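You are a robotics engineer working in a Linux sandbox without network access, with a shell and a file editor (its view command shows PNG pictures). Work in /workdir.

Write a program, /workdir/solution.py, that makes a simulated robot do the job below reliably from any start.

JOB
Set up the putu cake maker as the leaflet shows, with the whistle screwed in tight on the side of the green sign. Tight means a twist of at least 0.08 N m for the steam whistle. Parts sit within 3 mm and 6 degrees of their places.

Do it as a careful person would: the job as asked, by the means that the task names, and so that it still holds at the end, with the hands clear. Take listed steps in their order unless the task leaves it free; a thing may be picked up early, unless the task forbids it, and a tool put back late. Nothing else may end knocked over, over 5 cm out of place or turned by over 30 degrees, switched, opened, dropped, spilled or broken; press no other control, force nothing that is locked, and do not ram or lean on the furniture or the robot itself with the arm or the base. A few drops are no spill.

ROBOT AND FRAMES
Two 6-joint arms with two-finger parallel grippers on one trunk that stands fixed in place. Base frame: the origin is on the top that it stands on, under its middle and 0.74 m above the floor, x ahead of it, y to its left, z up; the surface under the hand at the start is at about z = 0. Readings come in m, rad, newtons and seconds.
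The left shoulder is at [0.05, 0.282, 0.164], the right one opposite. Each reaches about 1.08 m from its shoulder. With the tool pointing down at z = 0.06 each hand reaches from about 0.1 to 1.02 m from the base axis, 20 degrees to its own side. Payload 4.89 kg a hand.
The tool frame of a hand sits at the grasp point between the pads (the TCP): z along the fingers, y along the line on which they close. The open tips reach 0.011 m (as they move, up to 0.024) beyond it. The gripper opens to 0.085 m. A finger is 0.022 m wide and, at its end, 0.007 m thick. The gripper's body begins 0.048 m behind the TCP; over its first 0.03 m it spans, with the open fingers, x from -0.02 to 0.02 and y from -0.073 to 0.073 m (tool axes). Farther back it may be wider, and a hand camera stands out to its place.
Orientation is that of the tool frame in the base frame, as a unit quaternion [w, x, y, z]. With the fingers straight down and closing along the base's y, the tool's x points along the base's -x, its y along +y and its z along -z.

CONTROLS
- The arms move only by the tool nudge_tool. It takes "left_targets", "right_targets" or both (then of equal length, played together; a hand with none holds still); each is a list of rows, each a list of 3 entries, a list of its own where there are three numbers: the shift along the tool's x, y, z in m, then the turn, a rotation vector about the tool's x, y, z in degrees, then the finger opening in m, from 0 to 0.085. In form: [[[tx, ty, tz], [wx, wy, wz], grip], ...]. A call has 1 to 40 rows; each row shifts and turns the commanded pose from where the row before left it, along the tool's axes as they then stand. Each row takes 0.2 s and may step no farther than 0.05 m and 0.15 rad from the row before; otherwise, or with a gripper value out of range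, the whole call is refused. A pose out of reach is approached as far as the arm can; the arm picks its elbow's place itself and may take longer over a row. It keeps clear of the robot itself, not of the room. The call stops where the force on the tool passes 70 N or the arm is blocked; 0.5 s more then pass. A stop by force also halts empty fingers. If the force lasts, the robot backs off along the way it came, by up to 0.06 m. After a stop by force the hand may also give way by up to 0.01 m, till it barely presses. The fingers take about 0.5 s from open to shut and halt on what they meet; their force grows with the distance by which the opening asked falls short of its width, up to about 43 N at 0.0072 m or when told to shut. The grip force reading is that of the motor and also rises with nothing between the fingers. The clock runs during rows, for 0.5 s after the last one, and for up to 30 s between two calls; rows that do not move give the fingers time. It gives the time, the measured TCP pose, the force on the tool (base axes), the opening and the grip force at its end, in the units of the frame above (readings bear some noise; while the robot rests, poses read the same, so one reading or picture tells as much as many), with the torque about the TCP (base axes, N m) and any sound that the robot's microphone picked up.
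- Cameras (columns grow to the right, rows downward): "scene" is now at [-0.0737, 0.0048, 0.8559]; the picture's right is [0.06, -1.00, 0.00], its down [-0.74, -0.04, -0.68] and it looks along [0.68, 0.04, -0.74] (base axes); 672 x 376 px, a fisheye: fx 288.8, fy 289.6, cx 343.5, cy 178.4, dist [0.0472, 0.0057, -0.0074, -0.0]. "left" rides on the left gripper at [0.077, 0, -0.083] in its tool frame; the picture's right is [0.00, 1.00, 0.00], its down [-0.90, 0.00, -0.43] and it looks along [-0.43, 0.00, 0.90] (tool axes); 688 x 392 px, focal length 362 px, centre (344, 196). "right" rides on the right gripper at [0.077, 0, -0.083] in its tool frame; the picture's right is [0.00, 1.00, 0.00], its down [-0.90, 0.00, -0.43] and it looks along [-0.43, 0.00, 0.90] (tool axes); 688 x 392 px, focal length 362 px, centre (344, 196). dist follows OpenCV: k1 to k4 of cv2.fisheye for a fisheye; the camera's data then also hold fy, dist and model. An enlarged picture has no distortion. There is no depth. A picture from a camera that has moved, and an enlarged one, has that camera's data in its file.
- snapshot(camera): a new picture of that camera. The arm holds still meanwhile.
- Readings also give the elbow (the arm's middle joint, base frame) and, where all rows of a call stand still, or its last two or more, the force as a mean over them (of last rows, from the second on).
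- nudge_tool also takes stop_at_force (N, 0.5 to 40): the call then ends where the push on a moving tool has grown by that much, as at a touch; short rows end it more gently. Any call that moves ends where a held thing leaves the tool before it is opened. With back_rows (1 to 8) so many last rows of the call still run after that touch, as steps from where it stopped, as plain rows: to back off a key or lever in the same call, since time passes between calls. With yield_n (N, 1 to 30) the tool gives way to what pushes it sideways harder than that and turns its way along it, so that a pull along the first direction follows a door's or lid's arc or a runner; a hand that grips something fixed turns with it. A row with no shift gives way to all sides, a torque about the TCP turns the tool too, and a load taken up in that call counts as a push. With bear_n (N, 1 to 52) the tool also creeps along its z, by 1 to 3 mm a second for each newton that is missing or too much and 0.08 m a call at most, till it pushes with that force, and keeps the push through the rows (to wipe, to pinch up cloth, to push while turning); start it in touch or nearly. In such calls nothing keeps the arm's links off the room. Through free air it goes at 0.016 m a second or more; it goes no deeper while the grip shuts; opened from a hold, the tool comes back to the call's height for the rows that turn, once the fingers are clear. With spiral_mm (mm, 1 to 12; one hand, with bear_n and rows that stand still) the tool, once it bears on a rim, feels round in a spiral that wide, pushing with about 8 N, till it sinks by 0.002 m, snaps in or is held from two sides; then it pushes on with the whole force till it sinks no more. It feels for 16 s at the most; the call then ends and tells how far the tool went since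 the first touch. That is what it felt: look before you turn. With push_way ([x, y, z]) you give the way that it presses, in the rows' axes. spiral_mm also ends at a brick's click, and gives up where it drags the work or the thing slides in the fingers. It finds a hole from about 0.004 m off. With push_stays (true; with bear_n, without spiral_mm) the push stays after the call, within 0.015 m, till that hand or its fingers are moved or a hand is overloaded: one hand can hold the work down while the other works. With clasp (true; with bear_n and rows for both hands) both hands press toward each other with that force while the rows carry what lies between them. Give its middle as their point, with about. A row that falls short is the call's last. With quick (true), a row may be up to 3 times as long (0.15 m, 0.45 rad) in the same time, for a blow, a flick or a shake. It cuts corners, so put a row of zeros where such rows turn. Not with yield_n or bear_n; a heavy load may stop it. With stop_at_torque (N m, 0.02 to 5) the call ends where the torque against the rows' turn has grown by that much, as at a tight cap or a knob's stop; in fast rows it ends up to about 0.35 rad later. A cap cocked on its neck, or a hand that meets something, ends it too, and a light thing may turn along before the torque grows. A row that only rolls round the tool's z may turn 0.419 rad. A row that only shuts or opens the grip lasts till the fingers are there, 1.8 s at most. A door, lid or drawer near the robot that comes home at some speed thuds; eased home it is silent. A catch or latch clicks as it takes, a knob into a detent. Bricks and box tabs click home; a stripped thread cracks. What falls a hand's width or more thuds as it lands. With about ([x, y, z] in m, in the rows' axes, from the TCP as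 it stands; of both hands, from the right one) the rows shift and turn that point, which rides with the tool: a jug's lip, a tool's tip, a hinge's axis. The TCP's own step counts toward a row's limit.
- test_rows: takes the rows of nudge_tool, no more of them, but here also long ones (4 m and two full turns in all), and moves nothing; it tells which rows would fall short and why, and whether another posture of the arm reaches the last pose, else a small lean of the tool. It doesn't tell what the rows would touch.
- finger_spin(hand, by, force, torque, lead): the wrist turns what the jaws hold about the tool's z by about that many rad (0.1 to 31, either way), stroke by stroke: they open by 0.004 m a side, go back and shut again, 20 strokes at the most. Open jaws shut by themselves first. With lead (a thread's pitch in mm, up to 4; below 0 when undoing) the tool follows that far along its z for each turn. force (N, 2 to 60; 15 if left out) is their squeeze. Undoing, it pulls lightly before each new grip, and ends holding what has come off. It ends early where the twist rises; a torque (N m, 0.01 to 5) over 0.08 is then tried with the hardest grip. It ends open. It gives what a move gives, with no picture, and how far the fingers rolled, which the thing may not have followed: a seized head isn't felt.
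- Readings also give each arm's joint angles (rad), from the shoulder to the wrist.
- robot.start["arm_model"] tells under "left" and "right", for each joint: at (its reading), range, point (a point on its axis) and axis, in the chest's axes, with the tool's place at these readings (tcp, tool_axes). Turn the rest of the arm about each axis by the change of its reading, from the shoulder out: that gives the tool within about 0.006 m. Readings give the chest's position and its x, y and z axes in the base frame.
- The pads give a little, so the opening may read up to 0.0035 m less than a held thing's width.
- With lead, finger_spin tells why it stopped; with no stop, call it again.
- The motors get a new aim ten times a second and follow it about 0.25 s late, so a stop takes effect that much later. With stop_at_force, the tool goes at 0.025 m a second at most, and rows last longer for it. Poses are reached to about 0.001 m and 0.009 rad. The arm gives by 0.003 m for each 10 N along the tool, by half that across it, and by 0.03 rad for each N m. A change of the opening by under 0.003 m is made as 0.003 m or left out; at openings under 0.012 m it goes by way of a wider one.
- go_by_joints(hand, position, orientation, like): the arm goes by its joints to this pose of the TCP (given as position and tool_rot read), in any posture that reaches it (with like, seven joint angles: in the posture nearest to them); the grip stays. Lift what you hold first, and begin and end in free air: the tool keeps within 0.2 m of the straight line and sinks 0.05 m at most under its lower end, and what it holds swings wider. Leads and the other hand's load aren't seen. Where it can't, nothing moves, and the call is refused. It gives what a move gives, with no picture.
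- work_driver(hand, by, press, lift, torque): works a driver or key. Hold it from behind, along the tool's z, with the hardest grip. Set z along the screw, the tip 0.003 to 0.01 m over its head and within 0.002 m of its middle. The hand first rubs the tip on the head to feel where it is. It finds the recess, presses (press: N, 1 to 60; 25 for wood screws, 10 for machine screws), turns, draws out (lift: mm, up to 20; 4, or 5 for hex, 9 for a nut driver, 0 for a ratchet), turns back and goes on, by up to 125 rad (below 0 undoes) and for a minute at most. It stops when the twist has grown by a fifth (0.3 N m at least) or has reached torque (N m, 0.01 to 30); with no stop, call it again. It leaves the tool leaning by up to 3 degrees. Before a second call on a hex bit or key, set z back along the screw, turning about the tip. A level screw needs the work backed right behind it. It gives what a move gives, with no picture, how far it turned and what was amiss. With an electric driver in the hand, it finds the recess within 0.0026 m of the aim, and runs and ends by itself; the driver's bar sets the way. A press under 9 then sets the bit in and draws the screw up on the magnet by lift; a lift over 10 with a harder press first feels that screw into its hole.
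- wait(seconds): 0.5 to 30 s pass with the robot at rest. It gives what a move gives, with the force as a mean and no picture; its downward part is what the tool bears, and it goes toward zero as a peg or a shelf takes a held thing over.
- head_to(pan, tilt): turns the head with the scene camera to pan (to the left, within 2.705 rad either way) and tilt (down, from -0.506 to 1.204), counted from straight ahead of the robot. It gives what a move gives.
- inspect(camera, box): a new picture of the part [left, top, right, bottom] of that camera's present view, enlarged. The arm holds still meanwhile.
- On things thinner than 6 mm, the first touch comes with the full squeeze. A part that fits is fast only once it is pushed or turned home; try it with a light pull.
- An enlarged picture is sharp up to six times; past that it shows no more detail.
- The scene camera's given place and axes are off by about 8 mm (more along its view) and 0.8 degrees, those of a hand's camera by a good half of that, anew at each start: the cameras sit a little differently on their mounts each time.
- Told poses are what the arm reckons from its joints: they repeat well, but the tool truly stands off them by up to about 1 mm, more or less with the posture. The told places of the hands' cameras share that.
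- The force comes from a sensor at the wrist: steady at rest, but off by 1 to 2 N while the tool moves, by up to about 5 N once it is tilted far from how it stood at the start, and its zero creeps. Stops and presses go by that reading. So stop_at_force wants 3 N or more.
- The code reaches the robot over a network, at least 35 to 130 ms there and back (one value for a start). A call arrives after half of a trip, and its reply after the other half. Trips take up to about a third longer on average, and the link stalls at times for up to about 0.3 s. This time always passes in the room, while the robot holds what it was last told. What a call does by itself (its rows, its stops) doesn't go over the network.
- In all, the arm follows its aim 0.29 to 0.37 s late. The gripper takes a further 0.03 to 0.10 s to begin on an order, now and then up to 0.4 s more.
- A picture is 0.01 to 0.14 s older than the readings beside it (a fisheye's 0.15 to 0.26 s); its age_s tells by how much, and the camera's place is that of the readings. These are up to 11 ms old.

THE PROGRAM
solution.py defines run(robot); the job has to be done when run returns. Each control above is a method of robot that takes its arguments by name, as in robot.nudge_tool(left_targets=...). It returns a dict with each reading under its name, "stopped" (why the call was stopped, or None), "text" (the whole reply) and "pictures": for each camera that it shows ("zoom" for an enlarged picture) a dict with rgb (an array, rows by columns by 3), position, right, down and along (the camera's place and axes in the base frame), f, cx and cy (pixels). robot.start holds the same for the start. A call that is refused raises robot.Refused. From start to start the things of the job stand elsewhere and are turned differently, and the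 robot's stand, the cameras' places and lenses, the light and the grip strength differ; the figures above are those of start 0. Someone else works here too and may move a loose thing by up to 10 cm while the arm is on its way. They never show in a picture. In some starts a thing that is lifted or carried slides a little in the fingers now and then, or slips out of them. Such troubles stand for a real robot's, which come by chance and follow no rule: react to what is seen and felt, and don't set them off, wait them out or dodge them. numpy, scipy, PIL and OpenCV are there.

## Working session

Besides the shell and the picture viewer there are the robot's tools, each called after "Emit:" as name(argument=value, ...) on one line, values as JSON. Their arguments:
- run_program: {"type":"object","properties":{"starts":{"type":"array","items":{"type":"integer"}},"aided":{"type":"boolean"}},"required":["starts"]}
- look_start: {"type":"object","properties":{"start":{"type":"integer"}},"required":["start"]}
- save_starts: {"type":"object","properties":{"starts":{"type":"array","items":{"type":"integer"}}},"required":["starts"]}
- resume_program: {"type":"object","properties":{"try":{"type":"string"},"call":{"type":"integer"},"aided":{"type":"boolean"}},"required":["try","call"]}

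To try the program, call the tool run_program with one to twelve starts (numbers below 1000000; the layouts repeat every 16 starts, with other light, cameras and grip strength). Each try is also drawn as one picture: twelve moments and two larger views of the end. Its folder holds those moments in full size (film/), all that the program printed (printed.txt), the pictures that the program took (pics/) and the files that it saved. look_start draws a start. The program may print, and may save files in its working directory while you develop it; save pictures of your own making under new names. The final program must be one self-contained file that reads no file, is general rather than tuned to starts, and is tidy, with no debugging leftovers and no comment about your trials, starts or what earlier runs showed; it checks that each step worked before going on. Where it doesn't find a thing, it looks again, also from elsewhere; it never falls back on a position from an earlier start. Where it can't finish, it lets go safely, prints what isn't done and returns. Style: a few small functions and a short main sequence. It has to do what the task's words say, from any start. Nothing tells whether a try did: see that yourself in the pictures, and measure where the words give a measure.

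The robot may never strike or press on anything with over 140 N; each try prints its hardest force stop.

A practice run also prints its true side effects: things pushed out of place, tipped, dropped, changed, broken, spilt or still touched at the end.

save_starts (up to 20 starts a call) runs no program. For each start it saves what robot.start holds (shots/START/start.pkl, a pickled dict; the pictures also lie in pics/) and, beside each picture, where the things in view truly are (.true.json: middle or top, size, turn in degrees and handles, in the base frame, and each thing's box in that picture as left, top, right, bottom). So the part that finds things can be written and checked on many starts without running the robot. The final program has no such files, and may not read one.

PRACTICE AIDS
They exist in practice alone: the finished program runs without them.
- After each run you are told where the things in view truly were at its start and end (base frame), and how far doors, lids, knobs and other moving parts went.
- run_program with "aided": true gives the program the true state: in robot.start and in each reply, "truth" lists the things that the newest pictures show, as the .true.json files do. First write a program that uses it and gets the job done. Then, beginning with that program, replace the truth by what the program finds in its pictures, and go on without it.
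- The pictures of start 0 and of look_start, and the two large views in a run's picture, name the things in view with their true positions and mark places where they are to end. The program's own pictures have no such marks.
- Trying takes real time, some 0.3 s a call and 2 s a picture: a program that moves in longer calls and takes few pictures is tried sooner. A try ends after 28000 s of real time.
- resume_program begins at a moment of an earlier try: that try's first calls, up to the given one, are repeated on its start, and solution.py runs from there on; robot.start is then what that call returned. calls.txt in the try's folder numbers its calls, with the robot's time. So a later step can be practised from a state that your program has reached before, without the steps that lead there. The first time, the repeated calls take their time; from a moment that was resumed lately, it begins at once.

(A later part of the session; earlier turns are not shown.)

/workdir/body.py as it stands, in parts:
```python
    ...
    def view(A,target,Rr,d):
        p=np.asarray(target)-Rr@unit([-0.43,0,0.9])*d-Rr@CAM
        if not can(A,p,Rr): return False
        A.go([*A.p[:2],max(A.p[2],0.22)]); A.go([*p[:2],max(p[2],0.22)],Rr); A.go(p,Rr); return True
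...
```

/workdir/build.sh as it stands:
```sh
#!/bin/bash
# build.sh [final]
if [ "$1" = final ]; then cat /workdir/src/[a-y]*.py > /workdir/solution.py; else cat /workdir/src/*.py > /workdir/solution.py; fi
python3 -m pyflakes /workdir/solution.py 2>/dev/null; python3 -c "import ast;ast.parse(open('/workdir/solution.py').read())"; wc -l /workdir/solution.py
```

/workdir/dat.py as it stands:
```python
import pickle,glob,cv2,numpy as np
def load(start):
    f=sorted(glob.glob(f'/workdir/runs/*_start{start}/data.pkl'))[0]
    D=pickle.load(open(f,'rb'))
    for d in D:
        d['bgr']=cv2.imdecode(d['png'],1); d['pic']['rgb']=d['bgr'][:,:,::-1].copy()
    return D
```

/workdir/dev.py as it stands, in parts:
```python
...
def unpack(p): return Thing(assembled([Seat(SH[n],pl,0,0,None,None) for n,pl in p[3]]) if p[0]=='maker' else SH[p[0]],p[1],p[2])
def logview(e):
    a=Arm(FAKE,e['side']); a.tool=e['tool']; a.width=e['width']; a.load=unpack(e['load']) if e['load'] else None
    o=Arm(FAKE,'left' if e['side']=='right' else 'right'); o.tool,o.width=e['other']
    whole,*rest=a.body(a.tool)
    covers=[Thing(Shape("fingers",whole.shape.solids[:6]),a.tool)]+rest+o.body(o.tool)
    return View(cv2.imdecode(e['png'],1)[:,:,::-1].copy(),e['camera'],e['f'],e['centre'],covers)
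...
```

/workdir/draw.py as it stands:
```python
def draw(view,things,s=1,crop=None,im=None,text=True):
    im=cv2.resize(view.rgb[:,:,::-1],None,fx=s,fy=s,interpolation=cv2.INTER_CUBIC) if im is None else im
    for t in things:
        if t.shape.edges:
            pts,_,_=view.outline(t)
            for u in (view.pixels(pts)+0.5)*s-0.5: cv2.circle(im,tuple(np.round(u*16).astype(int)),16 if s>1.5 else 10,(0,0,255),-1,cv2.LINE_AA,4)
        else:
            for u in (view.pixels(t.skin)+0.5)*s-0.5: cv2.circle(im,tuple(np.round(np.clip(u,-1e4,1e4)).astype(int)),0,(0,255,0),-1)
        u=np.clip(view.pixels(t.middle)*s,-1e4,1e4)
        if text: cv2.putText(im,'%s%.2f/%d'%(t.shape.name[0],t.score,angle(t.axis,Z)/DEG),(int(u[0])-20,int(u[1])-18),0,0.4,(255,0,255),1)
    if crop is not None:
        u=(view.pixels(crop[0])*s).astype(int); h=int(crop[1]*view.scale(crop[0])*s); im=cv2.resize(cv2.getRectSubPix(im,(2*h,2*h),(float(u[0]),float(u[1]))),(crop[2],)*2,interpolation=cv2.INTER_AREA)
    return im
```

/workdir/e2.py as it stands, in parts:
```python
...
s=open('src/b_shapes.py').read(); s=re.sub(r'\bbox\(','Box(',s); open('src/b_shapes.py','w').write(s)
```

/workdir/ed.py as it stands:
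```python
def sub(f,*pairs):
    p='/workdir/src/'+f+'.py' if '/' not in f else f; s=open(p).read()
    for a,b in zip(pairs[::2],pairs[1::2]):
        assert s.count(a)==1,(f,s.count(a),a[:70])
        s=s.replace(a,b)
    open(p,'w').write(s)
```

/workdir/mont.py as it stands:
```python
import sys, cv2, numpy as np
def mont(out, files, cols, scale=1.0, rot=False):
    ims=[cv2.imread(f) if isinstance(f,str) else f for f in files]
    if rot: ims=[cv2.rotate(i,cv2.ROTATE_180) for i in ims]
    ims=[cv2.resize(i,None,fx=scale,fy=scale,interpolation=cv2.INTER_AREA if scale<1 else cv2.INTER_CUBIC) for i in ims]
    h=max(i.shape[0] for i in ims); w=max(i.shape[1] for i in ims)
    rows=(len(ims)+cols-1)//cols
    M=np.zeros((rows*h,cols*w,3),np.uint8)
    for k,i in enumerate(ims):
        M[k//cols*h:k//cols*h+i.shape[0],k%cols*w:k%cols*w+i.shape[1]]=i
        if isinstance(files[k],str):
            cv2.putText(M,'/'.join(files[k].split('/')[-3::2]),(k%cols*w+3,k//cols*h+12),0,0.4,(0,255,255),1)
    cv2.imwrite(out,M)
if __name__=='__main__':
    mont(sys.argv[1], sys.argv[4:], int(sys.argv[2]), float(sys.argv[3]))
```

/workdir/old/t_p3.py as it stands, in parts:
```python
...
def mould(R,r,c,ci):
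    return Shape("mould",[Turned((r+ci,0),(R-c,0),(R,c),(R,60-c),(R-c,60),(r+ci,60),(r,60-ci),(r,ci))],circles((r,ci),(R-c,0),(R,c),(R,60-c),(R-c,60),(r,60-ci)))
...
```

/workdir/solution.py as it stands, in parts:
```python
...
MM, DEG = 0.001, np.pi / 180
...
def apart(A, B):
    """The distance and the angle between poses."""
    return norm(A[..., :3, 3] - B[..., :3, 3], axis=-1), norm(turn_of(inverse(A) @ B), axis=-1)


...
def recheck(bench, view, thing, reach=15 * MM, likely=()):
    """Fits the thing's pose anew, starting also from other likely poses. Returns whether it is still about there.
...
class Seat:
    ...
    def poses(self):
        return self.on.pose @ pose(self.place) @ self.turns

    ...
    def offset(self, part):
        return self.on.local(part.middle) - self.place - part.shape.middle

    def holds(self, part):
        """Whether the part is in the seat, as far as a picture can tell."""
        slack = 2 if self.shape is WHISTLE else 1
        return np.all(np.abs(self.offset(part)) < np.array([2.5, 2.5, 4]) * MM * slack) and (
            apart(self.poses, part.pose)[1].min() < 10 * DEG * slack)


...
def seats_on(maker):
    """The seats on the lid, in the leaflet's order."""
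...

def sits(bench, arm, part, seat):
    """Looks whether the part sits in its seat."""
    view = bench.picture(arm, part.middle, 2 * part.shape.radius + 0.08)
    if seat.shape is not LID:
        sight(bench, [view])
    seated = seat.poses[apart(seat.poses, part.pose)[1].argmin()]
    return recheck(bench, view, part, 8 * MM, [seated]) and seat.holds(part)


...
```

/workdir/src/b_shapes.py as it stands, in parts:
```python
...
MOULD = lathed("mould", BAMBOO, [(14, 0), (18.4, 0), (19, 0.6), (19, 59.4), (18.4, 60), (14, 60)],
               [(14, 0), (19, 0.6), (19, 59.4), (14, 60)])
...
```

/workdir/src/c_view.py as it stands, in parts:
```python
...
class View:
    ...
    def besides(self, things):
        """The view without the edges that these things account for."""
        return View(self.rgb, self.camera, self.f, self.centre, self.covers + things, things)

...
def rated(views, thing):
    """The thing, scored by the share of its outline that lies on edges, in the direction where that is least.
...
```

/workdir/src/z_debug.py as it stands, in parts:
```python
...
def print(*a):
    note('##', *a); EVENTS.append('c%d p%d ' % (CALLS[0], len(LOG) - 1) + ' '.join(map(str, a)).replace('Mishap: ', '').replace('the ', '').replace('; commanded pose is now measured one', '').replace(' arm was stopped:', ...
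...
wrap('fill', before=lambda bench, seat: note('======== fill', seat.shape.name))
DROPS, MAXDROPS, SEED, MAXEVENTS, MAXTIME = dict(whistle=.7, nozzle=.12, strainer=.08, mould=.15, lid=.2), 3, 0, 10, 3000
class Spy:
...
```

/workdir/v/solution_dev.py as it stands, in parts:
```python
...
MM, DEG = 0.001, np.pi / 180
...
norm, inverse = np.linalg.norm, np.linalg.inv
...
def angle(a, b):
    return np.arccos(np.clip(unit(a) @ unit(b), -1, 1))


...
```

View /workdir/v/a.png

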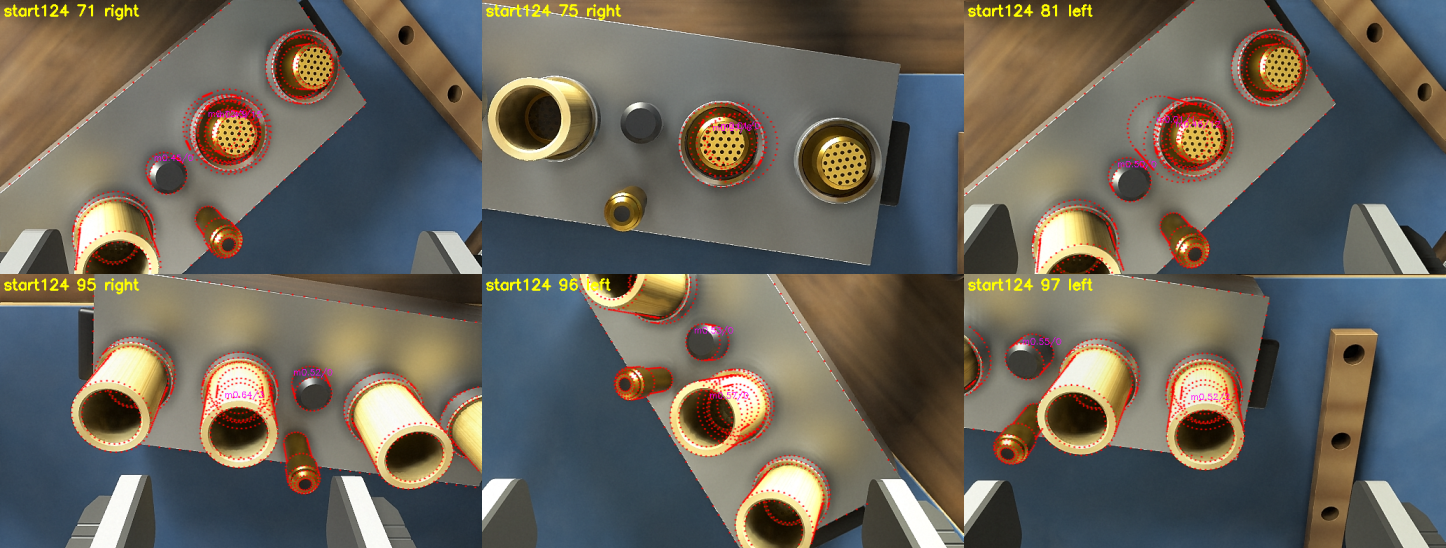

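```bash
cd /workdir; cat > t49.py <<'E'
import re,sys
from dev import *
res=[]
for f in sorted(glob.glob('runs/03[035]_start*/log.txt'))[int(sys.argv[1])::2]:
    L=None
    for l in open(f):
        m=re.match(r'c\d+ t\d+ p(\d+) recheck True mould \[(.*?)\].*score ([\d.]+).*err \[(.*?)\]',l)
        if not m or float(m[2].split()[2])<100: continue
        L=L or pickle.load(open(f.replace('.txt','.pkl'),'rb')); e=L[int(m[1])]; v=logview(e)
        fits=[unpack(p) for p in e['fits']]; part=[t for t in fits if t.shape is MOULD][-1]
        mk=[t for t in fits if t.shape.name=='maker'] or [unpack(p) for p in e['things'] if p[0]=='maker']
        real=norm(np.array(m[4].split(),float))<8
        res.append((real,round(rated([v.besides(mk[-1:])],part).score,2),float(m[3]),round(angle(v.eye-part.middle,Z)/DEG),f[5:17],m[1]))
pickle.dump(res,open(f'v/r{sys.argv[1]}.pkl','wb'))
E
(OMP_NUM_THREADS=1 python3 t49.py 0 & OMP_NUM_THREADS=1 python3 t49.py 1; wait); python3 - <<'E'
import pickle,numpy as np
r=sorted(pickle.load(open('v/r0.pkl','rb'))+pickle.load(open('v/r1.pkl','rb')))
f=lambda x:(float(x[1]),x[2],x[3],x[4],x[5])
print('phantom',[f(x) for x in r if not x[0]]); t=[x for x in r if x[0]]; print(len(t),[f(x) for x in t[:12]]); print(np.percentile([x[1] for x in t],[10,25,50,90]), np.percentile([x[3] for x in t],[0,10,25,50,90]))
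E
```

```text
phantom [(0.0, 0.37, 3, '035_start124', '75'), (0.0, 0.43, 3, '035_start124', '80'), (0.0, 0.43, 18, '035_start124', '71'), (0.0, 0.44, 17, '035_start124', '76'), (0.0, 0.46, 18, '035_start124', '81')]
178 [(0.0, 0.62, 1, '030_start45/', '85'), (0.01, 0.53, 0, '030_start45/', '100'), (0.01, 0.59, 1, '030_start37/', '70'), (0.01, 0.61, 1, '030_start47/', '94'), (0.01, 0.63, 1, '030_start38/', '70'), (0.01, 0.64, 1, '030_start45/', '102'), (0.01, 0.69, 0, '030_start35/', '81'), (0.02, 0.58, 1, '030_start41/', '89'), (0.02, 0.59, 0, '030_start48/', '84'), (0.02, 0.6, 0, '030_start45/', '82'), (0.02, 0.65, 1, '030_start38/', '72'), (0.02, 0.69, 1, '030_start40/', '111')]
[0.04 0.14 0.27 0.34] [ 0.  1.  5. 22. 26.]
```

```bash
cd /workdir && python3 - <<'E'
import pickle,numpy as np
r=sorted(pickle.load(open('v/r0.pkl','rb'))+pickle.load(open('v/r1.pkl','rb')))
for lo,hi in ((0,5),(5,10),(10,15),(15,20),(20,90)):
    t=[float(x[1]) for x in r if x[0] and lo<=x[3]<hi]; print(lo,hi,len(t),t[:8])
E
```

```text
0 5 43 [0.0, 0.01, 0.01, 0.01, 0.01, 0.01, 0.01, 0.02]
5 10 21 [0.1, 0.12, 0.12, 0.13, 0.14, 0.14, 0.15, 0.15]
10 15 9 [0.13, 0.15, 0.15, 0.17, 0.17, 0.18, 0.19, 0.19]
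15 20 3 [0.2, 0.26, 0.29]
20 90 102 [0.2, 0.2, 0.22, 0.23, 0.23, 0.24, 0.24, 0.24]
```

```bash
cd /workdir && python3 - <<'E'
from ed import sub
sub('h_steps','''def sits(bench, arm, part, seat):''','''def mistaken(view, mould, maker):
    """Whether a mould's fit lies only on the rings of the parts below its seat, which a view from aside tells."""
    aside = angle(view.eye - mould.middle, maker.axis) > 10 * DEG
    return aside and rated([view.besides([maker])], mould).score < 0.05


def sits(bench, arm, part, seat):''','''    seated = seat.poses[apart(seat.poses, part.pose)[1].argmin()]
    return recheck(bench, view, part, 8 * MM, [seated]) and seat.holds(part)
''','''    recheck(bench, view, part, 8 * MM, [seat.poses[apart(seat.poses, part.pose)[1].argmin()]])
    if part.shape is MOULD and mistaken(view, part, bench.maker):
        part.score = 0
    return part.credible and seat.holds(part)
''')
sub('z_debug',"dict(whistle=.7, nozzle=.12, strainer=.08, mould=.15, lid=.2), 3","{}, 3")
E
cat > t50.py <<'E'
from dev import *
class B:
    def __init__(s,t,v): s.things=t; s.v=v; s.maker=[x for x in t if x.shape.name=='maker'][0]
    def without(s,t): return [o for o in s.things if o is not t]
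    def picture(s,*a): return s.v
L=pickle.load(open('runs/035_start124/log.pkl','rb'))
for i in (71,76,81,93,94,95,96,97):
    e=L[i]; things=[unpack(p) for p in e['things']]; b=B(things,logview(e))
    part=min([t for t in things if t.shape is MOULD],key=lambda t:norm(t.middle-e['about']))
    seat=min(seats_on(b.maker)[-4:],key=lambda s:norm(s.offset(part))); part.pose=seat.poses[0]
    print(i,sits(b,None,part,seat),'credible',part.credible,round(part.score,2))
E
OMP_NUM_THREADS=1 python3 t50.py; ./build.sh final; awk 'length>120{print FNR": "length}' solution.py; OMP_NUM_THREADS=1 python3 kin.py 12 | cut -c1-300; cp -r src old/src_ctx9d
```

```text
71 False credible False 0
76 False credible False 0
81 False credible False 0
93 True credible True 0.59
94 True credible True 0.6
95 True credible True 0.64
96 True credible True 0.57
97 True credible True 0.52
1582 /workdir/solution.py
12 bR(0/0)>0 lR(0/0)>0 wR(0/14)>14>0 nL(0/0)>0 nL(0/14)>14 nL(0/0)>0 nL(0/0)>0 sR(0/0)>0 sL(0/0)>0 sL(0/0)>0 sL(0/14)>14 mR(0/14)>14 mR(0/0)>0 mR(0/0)>0 mR(0/0)>0 cpu 30 sim 393
```

Emit:
run_program(starts=[204,205,206,207,208,209,210,212,215,216,218,219])

```text
start 204: the program ran to its end; ended at 734 s after 361 calls; force stops 0; side effects: none; picture: runs/036_start204/film.png
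truly, at the start (base frame, m): putu boiler middle [0.167, -0.044, 0.05], turned 82.0 degrees; boiler lid middle [0.43, -0.03, 0.03], turned -90.0 degrees; brass strainer middle [0.212, 0.222, 0.023], turned 135.0 degrees; putu bamboo mould middle [0.273, -0.254, 0.042], turned 9.0 degrees; steam nozzle middle [0.296, 0.175, 0.034], turned -90.0 degrees; brass strainer middle [0.402, 0.284, 0.023], turned -37.0 degrees; putu bamboo mould middle [0.372, -0.408, 0.042], turned 177.0 degrees; steam nozzle middle [0.488, 0.242, 0.032], turned 164.0 degrees; brass strainer middle [0.391, 0.211, 0.023], turned 108.0 degrees; putu bamboo mould middle [0.391, -0.271, 0.042], turned -81.0 degrees; steam nozzle middle [0.498, 0.335, 0.032], turned 14.0 degrees; brass strainer middle [0.339, 0.344, 0.023], turned -72.0 degrees; putu bamboo mould middle [0.477, -0.305, 0.042], turned -170.0 degrees; steam whistle middle [0.295, -0.34, 0.049], turned -90.0 degrees; blue work board middle [0.335, -0.03, 0.014], turned -90.0 degrees; putu cake maker leaflet middle [0.635, 0.21, 0.133], turned -90.0 degrees
truly, at the end (base frame, m): putu boiler middle [0.202, -0.045, 0.05], turned 82.0 degrees; boiler lid middle [0.202, -0.045, 0.095], turned 82.0 degrees; steam nozzle middle [0.195, -0.089, 0.096], turned 129.0 degrees; brass strainer middle [0.186, -0.15, 0.115], turned 5.0 degrees; putu bamboo mould middle [0.186, -0.151, 0.136], turned 2.0 degrees; steam nozzle middle [0.187, -0.15, 0.096], turned -98.0 degrees; brass strainer middle [0.208, -0.001, 0.115], turned -27.0 degrees; putu bamboo mould middle [0.217, 0.059, 0.136], turned -154.0 degrees; steam nozzle middle [0.208, -0.001, 0.096], turned 111.0 degrees; brass strainer middle [0.195, -0.089, 0.115], turned 24.0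 degrees; putu bamboo mould middle [0.194, -0.089, 0.136], turned -43.0 degrees; steam nozzle middle [0.217, 0.06, 0.096], turned 66.0 degrees; brass strainer middle [0.217, 0.06, 0.115], turned -83.0 degrees; putu bamboo mould middle [0.208, -0.001, 0.136], turned -163.0 degrees; steam whistle middle [0.241, -0.05, 0.111], turned -93.0 degrees
The putu cake maker is set up.

start 205: the program ran to its end; ended at 736 s after 360 calls; force stops 0; side effects: none; picture: runs/036_start205/film.png
truly, at the start (base frame, m): putu boiler middle [0.226, -0.059, 0.05], turned -121.0 degrees; boiler lid middle [0.43, -0.03, 0.03], turned -90.0 degrees; steam nozzle middle [0.22, 0.175, 0.034], turned -90.0 degrees; steam nozzle middle [0.297, 0.356, 0.032], turned -91.0 degrees; brass strainer middle [0.49, 0.267, 0.023], turned -15.0 degrees; putu bamboo mould middle [0.298, -0.424, 0.042], turned 147.0 degrees; steam nozzle middle [0.487, 0.334, 0.032], turned -75.0 degrees; brass strainer middle [0.375, 0.231, 0.023], turned -176.0 degrees; putu bamboo mould middle [0.393, -0.347, 0.042], turned 132.0 degrees; steam nozzle middle [0.324, 0.132, 0.027], turned -120.0 degrees; brass strainer middle [0.493, 0.185, 0.023], turned 7.0 degrees; putu bamboo mould middle [0.546, -0.404, 0.019], turned -97.0 degrees; steam whistle middle [0.295, -0.34, 0.049], turned -90.0 degrees
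truly, at the end (base frame, m): putu boiler middle [0.226, -0.059, 0.05], turned -121.0 degrees; boiler lid middle [0.226, -0.058, 0.095], turned -121.0 degrees; steam nozzle middle [0.28, 0.033, 0.096], turned -91.0 degrees; brass strainer middle [0.204, -0.096, 0.115], turned -13.0 degrees; putu bamboo mould middle [0.279, 0.033, 0.136], turned 21.0 degrees; steam nozzle middle [0.248, -0.021, 0.096], turned -76.0 degrees; brass strainer middle [0.171, -0.148, 0.115], turned -103.0 degrees; putu bamboo mould middle [0.204, -0.095, 0.136], turned 146.0 degrees; steam nozzle middle [0.204, -0.096, 0.096], turned -31.0 degrees; brass strainer middle [0.279, 0.033, 0.115], turned 134.0 degrees; putu bamboo mould middle [0.248, -0.021, 0.136], turned 147.0 degrees; steam nozzle middle [0.172, -0.149, 0.096], turned -77.0 degrees; brass strainer middle [0.248, -0.021, 0.115], turned 8.0 degrees; putu bamboo mould middle [0.172, -0.148, 0.136], turned 89.0 degrees; steam whistle middle [0.192, -0.038, 0.111], turned -106.0 degrees
The putu cake maker is set up.

start 206: the program ran to its end; ended at 799 s after 370 calls; force stops 0; side effects: none; picture: runs/036_start206/film.png
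truly, at the start (base frame, m): putu boiler middle [0.129, -0.192, 0.047], turned -5.0 degrees; boiler lid middle [0.428, -0.037, 0.03], turned -91.0 degrees; steam nozzle middle [0.26, 0.327, 0.032], turned 89.0 degrees; putu bamboo mould middle [0.205, -0.308, 0.042], turned -136.0 degrees; steam nozzle middle [0.296, 0.169, 0.034], turned -91.0 degrees; brass strainer middle [0.377, 0.31, 0.023], turned -31.0 degrees; putu bamboo mould middle [0.305, -0.444, 0.042], turned -138.0 degrees; steam nozzle middle [0.385, 0.129, 0.029], turned -167.0 degrees; brass strainer middle [0.303, 0.242, 0.023], turned -23.0 degrees; putu bamboo mould middle [0.341, -0.321, 0.042], turned -127.0 degrees; steam nozzle middle [0.492, 0.179, 0.027], turned 50.0 degrees; brass strainer middle [0.482, 0.256, 0.023], turned 97.0 degrees; putu bamboo mould middle [0.428, -0.29, 0.042], turned -163.0 degrees; steam whistle middle [0.29, -0.346, 0.049], turned -91.0 degrees; putu cake maker leaflet middle [0.625, 0.215, 0.133], turned -90.0 degrees; blue work board middle [0.333, -0.036, 0.014], turned -91.0 degrees
truly, at the end (base frame, m): putu boiler middle [0.193, -0.18, 0.05], turned -5.0 degrees; boiler lid middle [0.193, -0.18, 0.095], turned -5.0 degrees; steam nozzle middle [0.15, -0.176, 0.096], turned -56.0 degrees; brass strainer middle [0.3, -0.19, 0.115], turned 100.0 degrees; putu bamboo mould middle [0.087, -0.17, 0.136], turned -81.0 degrees; steam nozzle middle [0.087, -0.17, 0.096], turned -98.0 degrees; brass strainer middle [0.149, -0.176, 0.115], turned -39.0 degrees; putu bamboo mould middle [0.3, -0.19, 0.136], turned -141.0 degrees; steam nozzle middle [0.237, -0.184, 0.096], turned 115.0 degrees; putu bamboo mould middle [0.149, -0.175, 0.136], turned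 -133.0 degrees; steam nozzle middle [0.299, -0.189, 0.096], turned -16.0 degrees; brass strainer middle [0.237, -0.184, 0.115], turned 78.0 degrees; putu bamboo mould middle [0.237, -0.184, 0.136], turned -170.0 degrees; steam whistle middle [0.19, -0.219, 0.111], turned -62.0 degrees
The putu cake maker is set up.

start 207: the program ran to its end; ended at 926 s after 451 calls; force stops 0; side effects: none; picture: runs/036_start207/film.png
truly, at the start (base frame, m): putu boiler middle [0.198, -0.19, 0.05], turned 140.0 degrees; boiler lid middle [0.532, -0.191, 0.028], turned -171.0 degrees; steam nozzle middle [0.23, 0.274, 0.032], turned -144.0 degrees; brass strainer middle [0.155, 0.239, 0.019], turned 64.0 degrees; putu bamboo mould middle [0.191, -0.39, 0.042], turned 118.0 degrees; steam nozzle middle [0.341, 0.277, 0.032], turned -163.0 degrees; brass strainer middle [0.494, 0.01, 0.023], turned -148.0 degrees; putu bamboo mould middle [0.411, -0.33, 0.042], turned 156.0 degrees; steam nozzle middle [0.385, 0.172, 0.027], turned 180.0 degrees; brass strainer middle [0.47, 0.163, 0.023], turned -49.0 degrees; putu bamboo mould middle [0.351, -0.448, 0.042], turned -21.0 degrees; steam nozzle middle [0.488, 0.288, 0.032], turned 32.0 degrees; brass strainer middle [0.485, 0.093, 0.023], turned 173.0 degrees; putu bamboo mould middle [0.492, -0.374, 0.042], turned -51.0 degrees; steam whistle middle [0.295, -0.39, 0.049], turned -90.0 degrees; putu cake maker leaflet middle [0.635, 0.16, 0.133], turned -90.0 degrees
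truly, at the end (base frame, m): putu boiler middle [0.198, -0.19, 0.05], turned 140.0 degrees; boiler lid middle [0.199, -0.19, 0.095], turned 140.0 degrees; steam nozzle middle [0.28, -0.258, 0.096], turned 85.0 degrees; brass strainer middle [0.118, -0.121, 0.115], turned -178.0 degrees; putu bamboo mould middle [0.234, -0.218, 0.136], turned 108.0 degrees; steam nozzle middle [0.233, -0.218, 0.096], turned 156.0 degrees; brass strainer middle [0.28, -0.259, 0.115], turned -141.0 degrees; putu bamboo mould middle [0.28, -0.259, 0.136], turned 161.0 degrees; steam nozzle middle [0.118, -0.122, 0.096], turned -79.0 degrees; brass strainer middle [0.166, -0.161, 0.115], turned 143.0 degrees; putu bamboo mould middle [0.166, -0.161, 0.136], turned -16.0 degrees; steam nozzle middle [0.166, -0.161, 0.096], turned -121.0 degrees; brass strainer middle [0.234, -0.218, 0.115], turned 149.0 degrees; putu bamboo mould middle [0.118, -0.122, 0.136], turned -43.0 degrees; steam whistle middle [0.224, -0.159, 0.111], turned -70.0 degrees
Mishap: the right arm was stopped: stopped in row 5 (right hand): the held thing left the tool; the commanded pose is now the measured one.
Mishap: the left arm was stopped: stopped in row 21 (left hand): the held thing left the tool; the commanded pose is now the measured one.
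Mishap: the right arm was stopped: stopped in row 9 (right hand): the held thing left the tool; the commanded pose is now the measured one.
The putu cake maker is set up.

start 208: the program ran to its end; ended at 789 s after 391 calls; force stops 0; side effects: none; picture: runs/036_start208/film.png
truly, at the start (base frame, m): putu boiler middle [0.212, -0.15, 0.05], turned -81.0 degrees; boiler lid middle [0.533, -0.195, 0.028], turned 169.0 degrees; steam nozzle middle [0.225, 0.22, 0.032], turned 123.0 degrees; brass strainer middle [0.171, 0.08, 0.02], turned 179.0 degrees; steam nozzle middle [0.31, 0.075, 0.034], turned -90.0 degrees; brass strainer middle [0.441, 0.01, 0.023], turned 136.0 degrees; putu bamboo mould middle [0.338, -0.379, 0.042], turned 151.0 degrees; steam nozzle middle [0.381, 0.116, 0.032], turned -113.0 degrees; brass strainer middle [0.448, 0.142, 0.023], turned -84.0 degrees; putu bamboo mould middle [0.327, -0.495, 0.042], turned 39.0 degrees; steam nozzle middle [0.359, 0.232, 0.032], turned -22.0 degrees; brass strainer middle [0.457, 0.247, 0.023], turned -89.0 degrees; putu bamboo mould middle [0.498, -0.402, 0.042], turned -146.0 degrees; steam whistle middle [0.31, -0.44, 0.049], turned -90.0 degrees; putu cake maker leaflet middle [0.635, 0.11, 0.133], turned -90.0 degrees; blue work board middle [0.349, -0.13, 0.014], turned -90.0 degrees
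truly, at the end (base frame, m): putu boiler middle [0.235, -0.141, 0.05], turned -82.0 degrees; boiler lid middle [0.235, -0.141, 0.095], turned -81.0 degrees; steam nozzle middle [0.229, -0.098, 0.096], turned -109.0 degrees; brass strainer middle [0.251, -0.245, 0.115], turned -99.0 degrees; putu bamboo mould middle [0.229, -0.098, 0.136], turned 24.0 degrees; steam nozzle middle [0.219, -0.036, 0.096], turned -90.0 degrees; brass strainer middle [0.219, -0.036, 0.115], turned 130.0 degrees; putu bamboo mould middle [0.218, -0.036, 0.136], turned 145.0 degrees; steam nozzle middle [0.251, -0.245, 0.096], turned -139.0 degrees; brass strainer middle [0.23, -0.098, 0.115], turned -70.0 degrees; putu bamboo mould middle [0.242, -0.185, 0.136], turned 61.0 degrees; steam nozzle middle [0.242, -0.185, 0.096], turned -8.0 degrees; brass strainer middle [0.243, -0.186, 0.115], turned -97.0 degrees; putu bamboo mould middle [0.252, -0.245, 0.136], turned -176.0 degrees; steam whistle middle [0.196, -0.147, 0.111], turned -49.0 degrees
Mishap: the fingers missed the nozzle.
The putu cake maker is set up.

start 209: the program ran to its end; ended at 752 s after 377 calls; force stops 0; side effects: none; picture: runs/036_start209/film.png
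truly, at the start (base frame, m): putu boiler middle [0.275, -0.23, 0.05], turned -90.0 degrees; boiler lid middle [0.43, -0.23, 0.03], turned -90.0 degrees; steam nozzle middle [0.249, 0.126, 0.032], turned 145.0 degrees; brass strainer middle [0.173, -0.016, 0.023], turned -180.0 degrees; steam nozzle middle [0.296, 0.011, 0.032], turned -142.0 degrees; brass strainer middle [0.348, 0.151, 0.023], turned -174.0 degrees; steam nozzle middle [0.372, -0.025, 0.034], turned -90.0 degrees; brass strainer middle [0.319, 0.089, 0.023], turned -47.0 degrees; putu bamboo mould middle [0.375, -0.416, 0.042], turned -117.0 degrees; steam nozzle middle [0.442, 0.02, 0.027], turned -65.0 degrees; brass strainer middle [0.427, 0.146, 0.023], turned 121.0 degrees; putu bamboo mould middle [0.472, -0.519, 0.042], turned -167.0 degrees; putu cake maker leaflet middle [0.627, -0.018, 0.133], turned -89.0 degrees; blue work board middle [0.335, -0.23, 0.014], turned -90.0 degrees
truly, at the end (base frame, m): putu boiler middle [0.295, -0.208, 0.05], turned -90.0 degrees; boiler lid middle [0.294, -0.207, 0.095], turned -90.0 degrees; steam nozzle middle [0.294, -0.163, 0.096], turned -170.0 degrees; brass strainer middle [0.292, -0.1, 0.115], turned -176.0 degrees; putu bamboo mould middle [0.294, -0.162, 0.136], turned -90.0 degrees; steam nozzle middle [0.294, -0.251, 0.096], turned 155.0 degrees; brass strainer middle [0.294, -0.25, 0.115], turned -170.0 degrees; putu bamboo mould middle [0.294, -0.251, 0.136], turned -17.0 degrees; steam nozzle middle [0.293, -0.101, 0.096], turned -104.0 degrees; brass strainer middle [0.294, -0.163, 0.115], turned -47.0 degrees; putu bamboo mould middle [0.293, -0.101, 0.136], turned -116.0 degrees; steam nozzle middle [0.295, -0.312, 0.096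], turned 133.0 degrees; brass strainer middle [0.295, -0.312, 0.115], turned 124.0 degrees; putu bamboo mould middle [0.295, -0.313, 0.136], turned -121.0 degrees; steam whistle middle [0.254, -0.207, 0.111], turned -85.0 degrees
Mishap: the right arm was stopped: stopped in row 5 (right hand): the held thing left the tool; the commanded pose is now the measured one.
The putu cake maker is set up.

start 210: the program ran to its end; ended at 708 s after 338 calls; force stops 0; side effects: none; picture: runs/036_start210/film.png
truly, at the start (base frame, m): putu boiler middle [0.249, -0.168, 0.05], turned 108.0 degrees; boiler lid middle [0.43, -0.105, 0.03], turned -91.0 degrees; steam nozzle middle [0.175, 0.117, 0.032], turned -117.0 degrees; brass strainer middle [0.232, 0.268, 0.023], turned 9.0 degrees; putu bamboo mould middle [0.204, -0.388, 0.042], turned 12.0 degrees; steam nozzle middle [0.299, 0.102, 0.034], turned -91.0 degrees; brass strainer middle [0.301, 0.187, 0.023], turned -91.0 degrees; putu bamboo mould middle [0.428, -0.412, 0.042], turned -84.0 degrees; steam nozzle middle [0.463, 0.232, 0.032], turned 71.0 degrees; brass strainer middle [0.366, 0.138, 0.023], turned -124.0 degrees; putu bamboo mould middle [0.548, -0.348, 0.018], turned 91.0 degrees; steam nozzle middle [0.336, 0.255, 0.032], turned -167.0 degrees; brass strainer middle [0.495, 0.087, 0.023], turned 142.0 degrees; putu bamboo mould middle [0.348, -0.442, 0.042], turned 32.0 degrees; steam whistle middle [0.29, -0.412, 0.049], turned -91.0 degrees; putu cake maker leaflet middle [0.635, 0.16, 0.133], turned -90.0 degrees
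truly, at the end (base frame, m): putu boiler middle [0.249, -0.168, 0.05], turned 108.0 degrees; boiler lid middle [0.249, -0.168, 0.095], turned 108.0 degrees; steam nozzle middle [0.262, -0.21, 0.096], turned 179.0 degrees; brass strainer middle [0.217, -0.067, 0.115], turned -124.0 degrees; putu bamboo mould middle [0.281, -0.269, 0.136], turned -1.0 degrees; steam nozzle middle [0.281, -0.27, 0.096], turned -93.0 degrees; brass strainer middle [0.234, -0.127, 0.115], turned -88.0 degrees; putu bamboo mould middle [0.235, -0.126, 0.136], turned -81.0 degrees; steam nozzle middle [0.216, -0.067, 0.096], turned 30.0 degrees; brass strainer middle [0.281, -0.269, 0.115], turned 150.0 degrees; putu bamboo mould middle [0.217, -0.067, 0.136], turned -57.0 degrees; steam nozzle middle [0.235, -0.127, 0.096], turned 165.0 degrees; brass strainer middle [0.262, -0.209, 0.115], turned 148.0 degrees; putu bamboo mould middle [0.262, -0.209, 0.136], turned 5.0 degrees; steam whistle middle [0.287, -0.156, 0.111], turned -72.0 degrees
The putu cake maker is set up.

start 212: the program ran to its end; ended at 713 s after 358 calls; force stops 0; side effects: none; picture: runs/036_start212/film.png
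truly, at the start (base frame, m): putu boiler middle [0.165, -0.199, 0.049], turned 5.0 degrees; boiler lid middle [0.437, -0.151, 0.03], turned -89.0 degrees; steam nozzle middle [0.17, 0.071, 0.032], turned -43.0 degrees; brass strainer middle [0.229, 0.191, 0.023], turned 37.0 degrees; putu bamboo mould middle [0.23, -0.411, 0.042], turned -4.0 degrees; steam nozzle middle [0.329, 0.227, 0.032], turned -147.0 degrees; brass strainer middle [0.371, 0.09, 0.023], turned 141.0 degrees; putu bamboo mould middle [0.356, -0.443, 0.042], turned -91.0 degrees; steam nozzle middle [0.33, -0.03, 0.032], turned -7.0 degrees; brass strainer middle [0.36, 0.159, 0.023], turned 15.0 degrees; putu bamboo mould middle [0.343, -0.355, 0.042], turned 27.0 degrees; steam nozzle middle [0.496, 0.057, 0.027], turned 48.0 degrees; brass strainer middle [0.46, 0.196, 0.023], turned 119.0 degrees; putu bamboo mould middle [0.32, -0.516, 0.042], turned -72.0 degrees; steam whistle middle [0.307, -0.463, 0.049], turned -89.0 degrees; putu cake maker leaflet middle [0.635, 0.11, 0.133], turned -90.0 degrees
truly, at the end (base frame, m): putu boiler middle [0.207, -0.161, 0.05], turned 4.0 degrees; boiler lid middle [0.207, -0.161, 0.095], turned 4.0 degrees; steam nozzle middle [0.101, -0.168, 0.096], turned -39.0 degrees; brass strainer middle [0.162, -0.164, 0.115], turned 13.0 degrees; putu bamboo mould middle [0.101, -0.168, 0.136], turned 30.0 degrees; steam nozzle middle [0.25, -0.158, 0.096], turned -143.0 degrees; brass strainer middle [0.101, -0.168, 0.115], turned -123.0 degrees; putu bamboo mould middle [0.251, -0.159, 0.136], turned -87.0 degrees; steam nozzle middle [0.163, -0.164, 0.096], turned -48.0 degrees; brass strainer middle [0.25, -0.159, 0.115], turned 17.0 degrees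; putu bamboo mould middle [0.162, -0.163, 0.136], turned 31.0 degrees; steam nozzle middle [0.312, -0.153, 0.096], turned -9.0 degrees; brass strainer middle [0.312, -0.154, 0.115], turned 126.0 degrees; putu bamboo mould middle [0.312, -0.153, 0.136], turned -70.0 degrees; steam whistle middle [0.209, -0.201, 0.111], turned -25.0 degrees
The putu cake maker is set up.

start 215: the program ran to its end; ended at 155 s after 130 calls; force stops 0; side effects: none; picture: runs/036_start215/film.png
truly, at the start (base frame, m): putu boiler middle [0.228, -0.073, 0.05], turned -73.0 degrees; boiler lid middle [0.489, -0.172, 0.03], turned 7.0 degrees; steam nozzle middle [0.185, 0.272, 0.032], turned -108.0 degrees; brass strainer middle [0.24, 0.159, 0.023], turned -133.0 degrees; putu bamboo mould middle [0.17, -0.309, 0.042], turned -107.0 degrees; steam nozzle middle [0.468, 0.153, 0.032], turned -149.0 degrees; brass strainer middle [0.338, 0.257, 0.023], turned 104.0 degrees; putu bamboo mould middle [0.345, -0.461, 0.042], turned -61.0 degrees; steam nozzle middle [0.423, -0.048, 0.032], turned 118.0 degrees; brass strainer middle [0.402, 0.064, 0.023], turned -177.0 degrees; putu bamboo mould middle [0.458, -0.374, 0.042], turned 142.0 degrees; steam nozzle middle [0.474, 0.074, 0.032], turned 91.0 degrees; brass strainer middle [0.469, 0.273, 0.023], turned -158.0 degrees; putu bamboo mould middle [0.39, -0.388, 0.042], turned -162.0 degrees; steam whistle middle [0.284, -0.411, 0.049], turned -91.0 degrees; putu cake maker leaflet middle [0.631, 0.149, 0.133], turned -90.0 degrees
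truly, at the end (base frame, m): putu boiler middle [0.228, -0.073, 0.05], turned -73.0 degrees; boiler lid middle [0.489, -0.172, 0.03], turned 7.0 degrees; steam nozzle middle [0.185, 0.272, 0.032], turned -108.0 degrees; brass strainer middle [0.24, 0.159, 0.023], turned -133.0 degrees; putu bamboo mould middle [0.17, -0.309, 0.042], turned -107.0 degrees; steam nozzle middle [0.468, 0.153, 0.032], turned -149.0 degrees; brass strainer middle [0.338, 0.257, 0.023], turned 104.0 degrees; putu bamboo mould middle [0.345, -0.461, 0.042], turned -61.0 degrees; steam nozzle middle [0.423, -0.048, 0.032], turned 118.0 degrees; brass strainer middle [0.402, 0.064, 0.023], turned -177.0 degrees; putu bamboo mould middle [0.458, -0.374, 0.042], turned 142.0 degrees; steam nozzle middle [0.474, 0.074, 0.032], turned 91.0 degrees; brass strainer middle [0.469, 0.273, 0.023], turned -158.0 degrees; putu bamboo mould middle [0.39, -0.388, 0.042], turned -162.0 degrees; steam whistle middle [0.284, -0.411, 0.049], turned -91.0 degrees
Mishap: the right finger pads don't show clearly.
Mishap: the right finger pads don't show clearly.
Mishap: the right finger pads don't show clearly.
Mishap: the right finger pads don't show clearly.
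Mishap: the right finger pads don't show clearly.
Mishap: the right finger pads don't show clearly.
Mishap: the right finger pads don't show clearly.
Mishap: the right finger pads don't show clearly.
Not done, since the right finger pads don't show clearly. Still to be fitted: lid, whistle, nozzle, nozzle, nozzle, nozzle, strainer, strainer, strainer, strainer, mould, mould, mould, mould.

start 216: the program ran to its end; ended at 712 s after 354 calls; force stops 0; side effects: none; picture: runs/036_start216/film.png
truly, at the start (base frame, m): putu boiler middle [0.215, -0.054, 0.05], turned -120.0 degrees; boiler lid middle [0.437, -0.046, 0.03], turned -90.0 degrees; steam nozzle middle [0.19, 0.22, 0.032], turned -13.0 degrees; putu bamboo mould middle [0.227, -0.311, 0.042], turned -96.0 degrees; steam nozzle middle [0.406, 0.227, 0.032], turned -66.0 degrees; brass strainer middle [0.422, 0.337, 0.023], turned 5.0 degrees; steam nozzle middle [0.38, 0.16, 0.034], turned -90.0 degrees; brass strainer middle [0.334, 0.242, 0.023], turned 82.0 degrees; putu bamboo mould middle [0.505, -0.324, 0.042], turned 163.0 degrees; steam nozzle middle [0.456, 0.159, 0.034], turned -90.0 degrees; brass strainer middle [0.475, 0.248, 0.023], turned -178.0 degrees; putu bamboo mould middle [0.384, -0.221, 0.042], turned -127.0 degrees; steam whistle middle [0.3, -0.355, 0.049], turned -90.0 degrees; putu cake maker leaflet middle [0.63, 0.194, 0.133], turned -91.0 degrees; blue work board middle [0.342, -0.045, 0.014], turned -90.0 degrees
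truly, at the end (base frame, m): putu boiler middle [0.215, -0.054, 0.05], turned -120.0 degrees; boiler lid middle [0.214, -0.054, 0.095], turned -120.0 degrees; steam nozzle middle [0.235, -0.016, 0.096], turned 30.0 degrees; brass strainer middle [0.235, -0.017, 0.115], turned 20.0 degrees; putu bamboo mould middle [0.235, -0.017, 0.136], turned -96.0 degrees; steam nozzle middle [0.162, -0.147, 0.096], turned -156.0 degrees; brass strainer middle [0.163, -0.146, 0.115], turned -83.0 degrees; putu bamboo mould middle [0.194, -0.092, 0.136], turned -30.0 degrees; steam nozzle middle [0.266, 0.037, 0.096], turned -105.0 degrees; putu bamboo mould middle [0.162, -0.146, 0.136], turned -179.0 degrees; steam nozzle middle [0.193, -0.093, 0.096], turned -45.0 degrees; brass strainer middle [0.194, -0.092, 0.115], turned -167.0 degrees; putu bamboo mould middle [0.266, 0.038, 0.136], turned -127.0 degrees; steam whistle middle [0.18, -0.035, 0.111], turned -102.0 degrees
The putu cake maker is set up.

start 218: the program ran to its end; ended at 722 s after 374 calls; force stops 0; side effects: none; picture: runs/036_start218/film.png
truly, at the start (base frame, m): putu boiler middle [0.224, -0.198, 0.05], turned -84.0 degrees; boiler lid middle [0.419, -0.218, 0.03], turned 96.0 degrees; steam nozzle middle [0.233, 0.032, 0.032], turned 67.0 degrees; brass strainer middle [0.188, 0.141, 0.023], turned -139.0 degrees; steam nozzle middle [0.463, -0.035, 0.033], turned 143.0 degrees; brass strainer middle [0.321, 0.089, 0.023], turned -4.0 degrees; putu bamboo mould middle [0.408, -0.568, 0.042], turned -138.0 degrees; steam nozzle middle [0.386, 0.06, 0.032], turned -116.0 degrees; brass strainer middle [0.38, 0.129, 0.023], turned 63.0 degrees; putu bamboo mould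 middle [0.468, -0.529, 0.042], turned 1.0 degrees; steam nozzle middle [0.458, 0.155, 0.032], turned -173.0 degrees; brass strainer middle [0.301, 0.152, 0.023], turned -151.0 degrees; putu bamboo mould middle [0.456, -0.45, 0.042], turned 87.0 degrees; putu cake maker leaflet middle [0.635, 0.01, 0.133], turned -90.0 degrees; blue work board middle [0.343, -0.217, 0.014], turned -89.0 degrees
truly, at the end (base frame, m): putu boiler middle [0.273, -0.19, 0.05], turned -84.0 degrees; boiler lid middle [0.272, -0.19, 0.095], turned -84.0 degrees; steam nozzle middle [0.262, -0.085, 0.096], turned 73.0 degrees; brass strainer middle [0.277, -0.233, 0.115], turned -133.0 degrees; putu bamboo mould middle [0.268, -0.146, 0.136], turned -157.0 degrees; steam nozzle middle [0.268, -0.146, 0.096], turned -146.0 degrees; brass strainer middle [0.262, -0.085, 0.115], turned 2.0 degrees; putu bamboo mould middle [0.283, -0.295, 0.136], turned -177.0 degrees; steam nozzle middle [0.277, -0.233, 0.096], turned -156.0 degrees; brass strainer middle [0.267, -0.146, 0.115], turned 53.0 degrees; putu bamboo mould middle [0.276, -0.233, 0.136], turned 6.0 degrees; steam nozzle middle [0.283, -0.295, 0.096], turned 149.0 degrees; brass strainer middle [0.283, -0.295, 0.115], turned -142.0 degrees; putu bamboo mould middle [0.261, -0.085, 0.136], turned 37.0 degrees; steam whistle middle [0.232, -0.194, 0.111], turned -80.0 degrees
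Mishap: the fingers missed the mould.
The putu cake maker is set up.

start 219: the program ran to its end; ended at 819 s after 429 calls; force stops 0; side effects: none; picture: runs/036_start219/film.png
truly, at the start (base frame, m): putu boiler middle [0.275, -0.13, 0.05], turned -90.0 degrees; boiler lid middle [0.43, -0.13, 0.03], turned -90.0 degrees; steam nozzle middle [0.254, 0.227, 0.032], turned -99.0 degrees; brass strainer middle [0.178, 0.09, 0.023], turned 173.0 degrees; putu bamboo mould middle [0.227, -0.384, 0.042], turned -116.0 degrees; steam nozzle middle [0.296, 0.075, 0.034], turned -90.0 degrees; brass strainer middle [0.357, 0.14, 0.023], turned -76.0 degrees; putu bamboo mould middle [0.502, -0.406, 0.042], turned -96.0 degrees; steam nozzle middle [0.358, 0.217, 0.032], turned 96.0 degrees; brass strainer middle [0.469, 0.236, 0.023], turned 174.0 degrees; putu bamboo mould middle [0.395, -0.46, 0.042], turned -78.0 degrees; steam nozzle middle [0.448, 0.075, 0.034], turned -90.0 degrees; brass strainer middle [0.486, 0.164, 0.023], turned 108.0 degrees; putu bamboo mould middle [0.426, -0.382, 0.042], turned -173.0 degrees; steam whistle middle [0.295, -0.44, 0.049], turned -90.0 degrees; putu cake maker leaflet middle [0.627, 0.107, 0.133], turned -90.0 degrees
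truly, at the end (base frame, m): putu boiler middle [0.275, -0.13, 0.05], turned -90.0 degrees; boiler lid middle [0.275, -0.13, 0.095], turned -90.0 degrees; steam nozzle middle [0.275, -0.085, 0.096], turned -69.0 degrees; brass strainer middle [0.275, -0.024, 0.115], turned 170.0 degrees; putu bamboo mould middle [0.274, -0.024, 0.136], turned -147.0 degrees; steam nozzle middle [0.275, -0.235, 0.096], turned 6.0 degrees; brass strainer middle [0.275, -0.085, 0.115], turned -76.0 degrees; putu bamboo mould middle [0.275, -0.236, 0.136], turned -51.0 degrees; steam nozzle middle [0.275, -0.174, 0.096], turned 54.0 degrees; brass strainer middle [0.275, -0.236, 0.115], turned 172.0 degrees; putu bamboo mould middle [0.274, -0.174, 0.136], turned -75.0 degrees; steam nozzle middle [0.275, -0.024, 0.096], turned -75.0 degrees; brass strainer middle [0.275, -0.174, 0.115], turned 106.0 degrees; putu bamboo mould middle [0.275, -0.085, 0.136], turned 143.0 degrees; steam whistle middle [0.235, -0.13, 0.111], turned -75.0 degrees
Mishap: the fingers missed the lid.
Mishap: the left arm was stopped: stopped in row 5 (left hand): the held thing left the tool; the commanded pose is now the measured one.
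The putu cake maker is set up.
```

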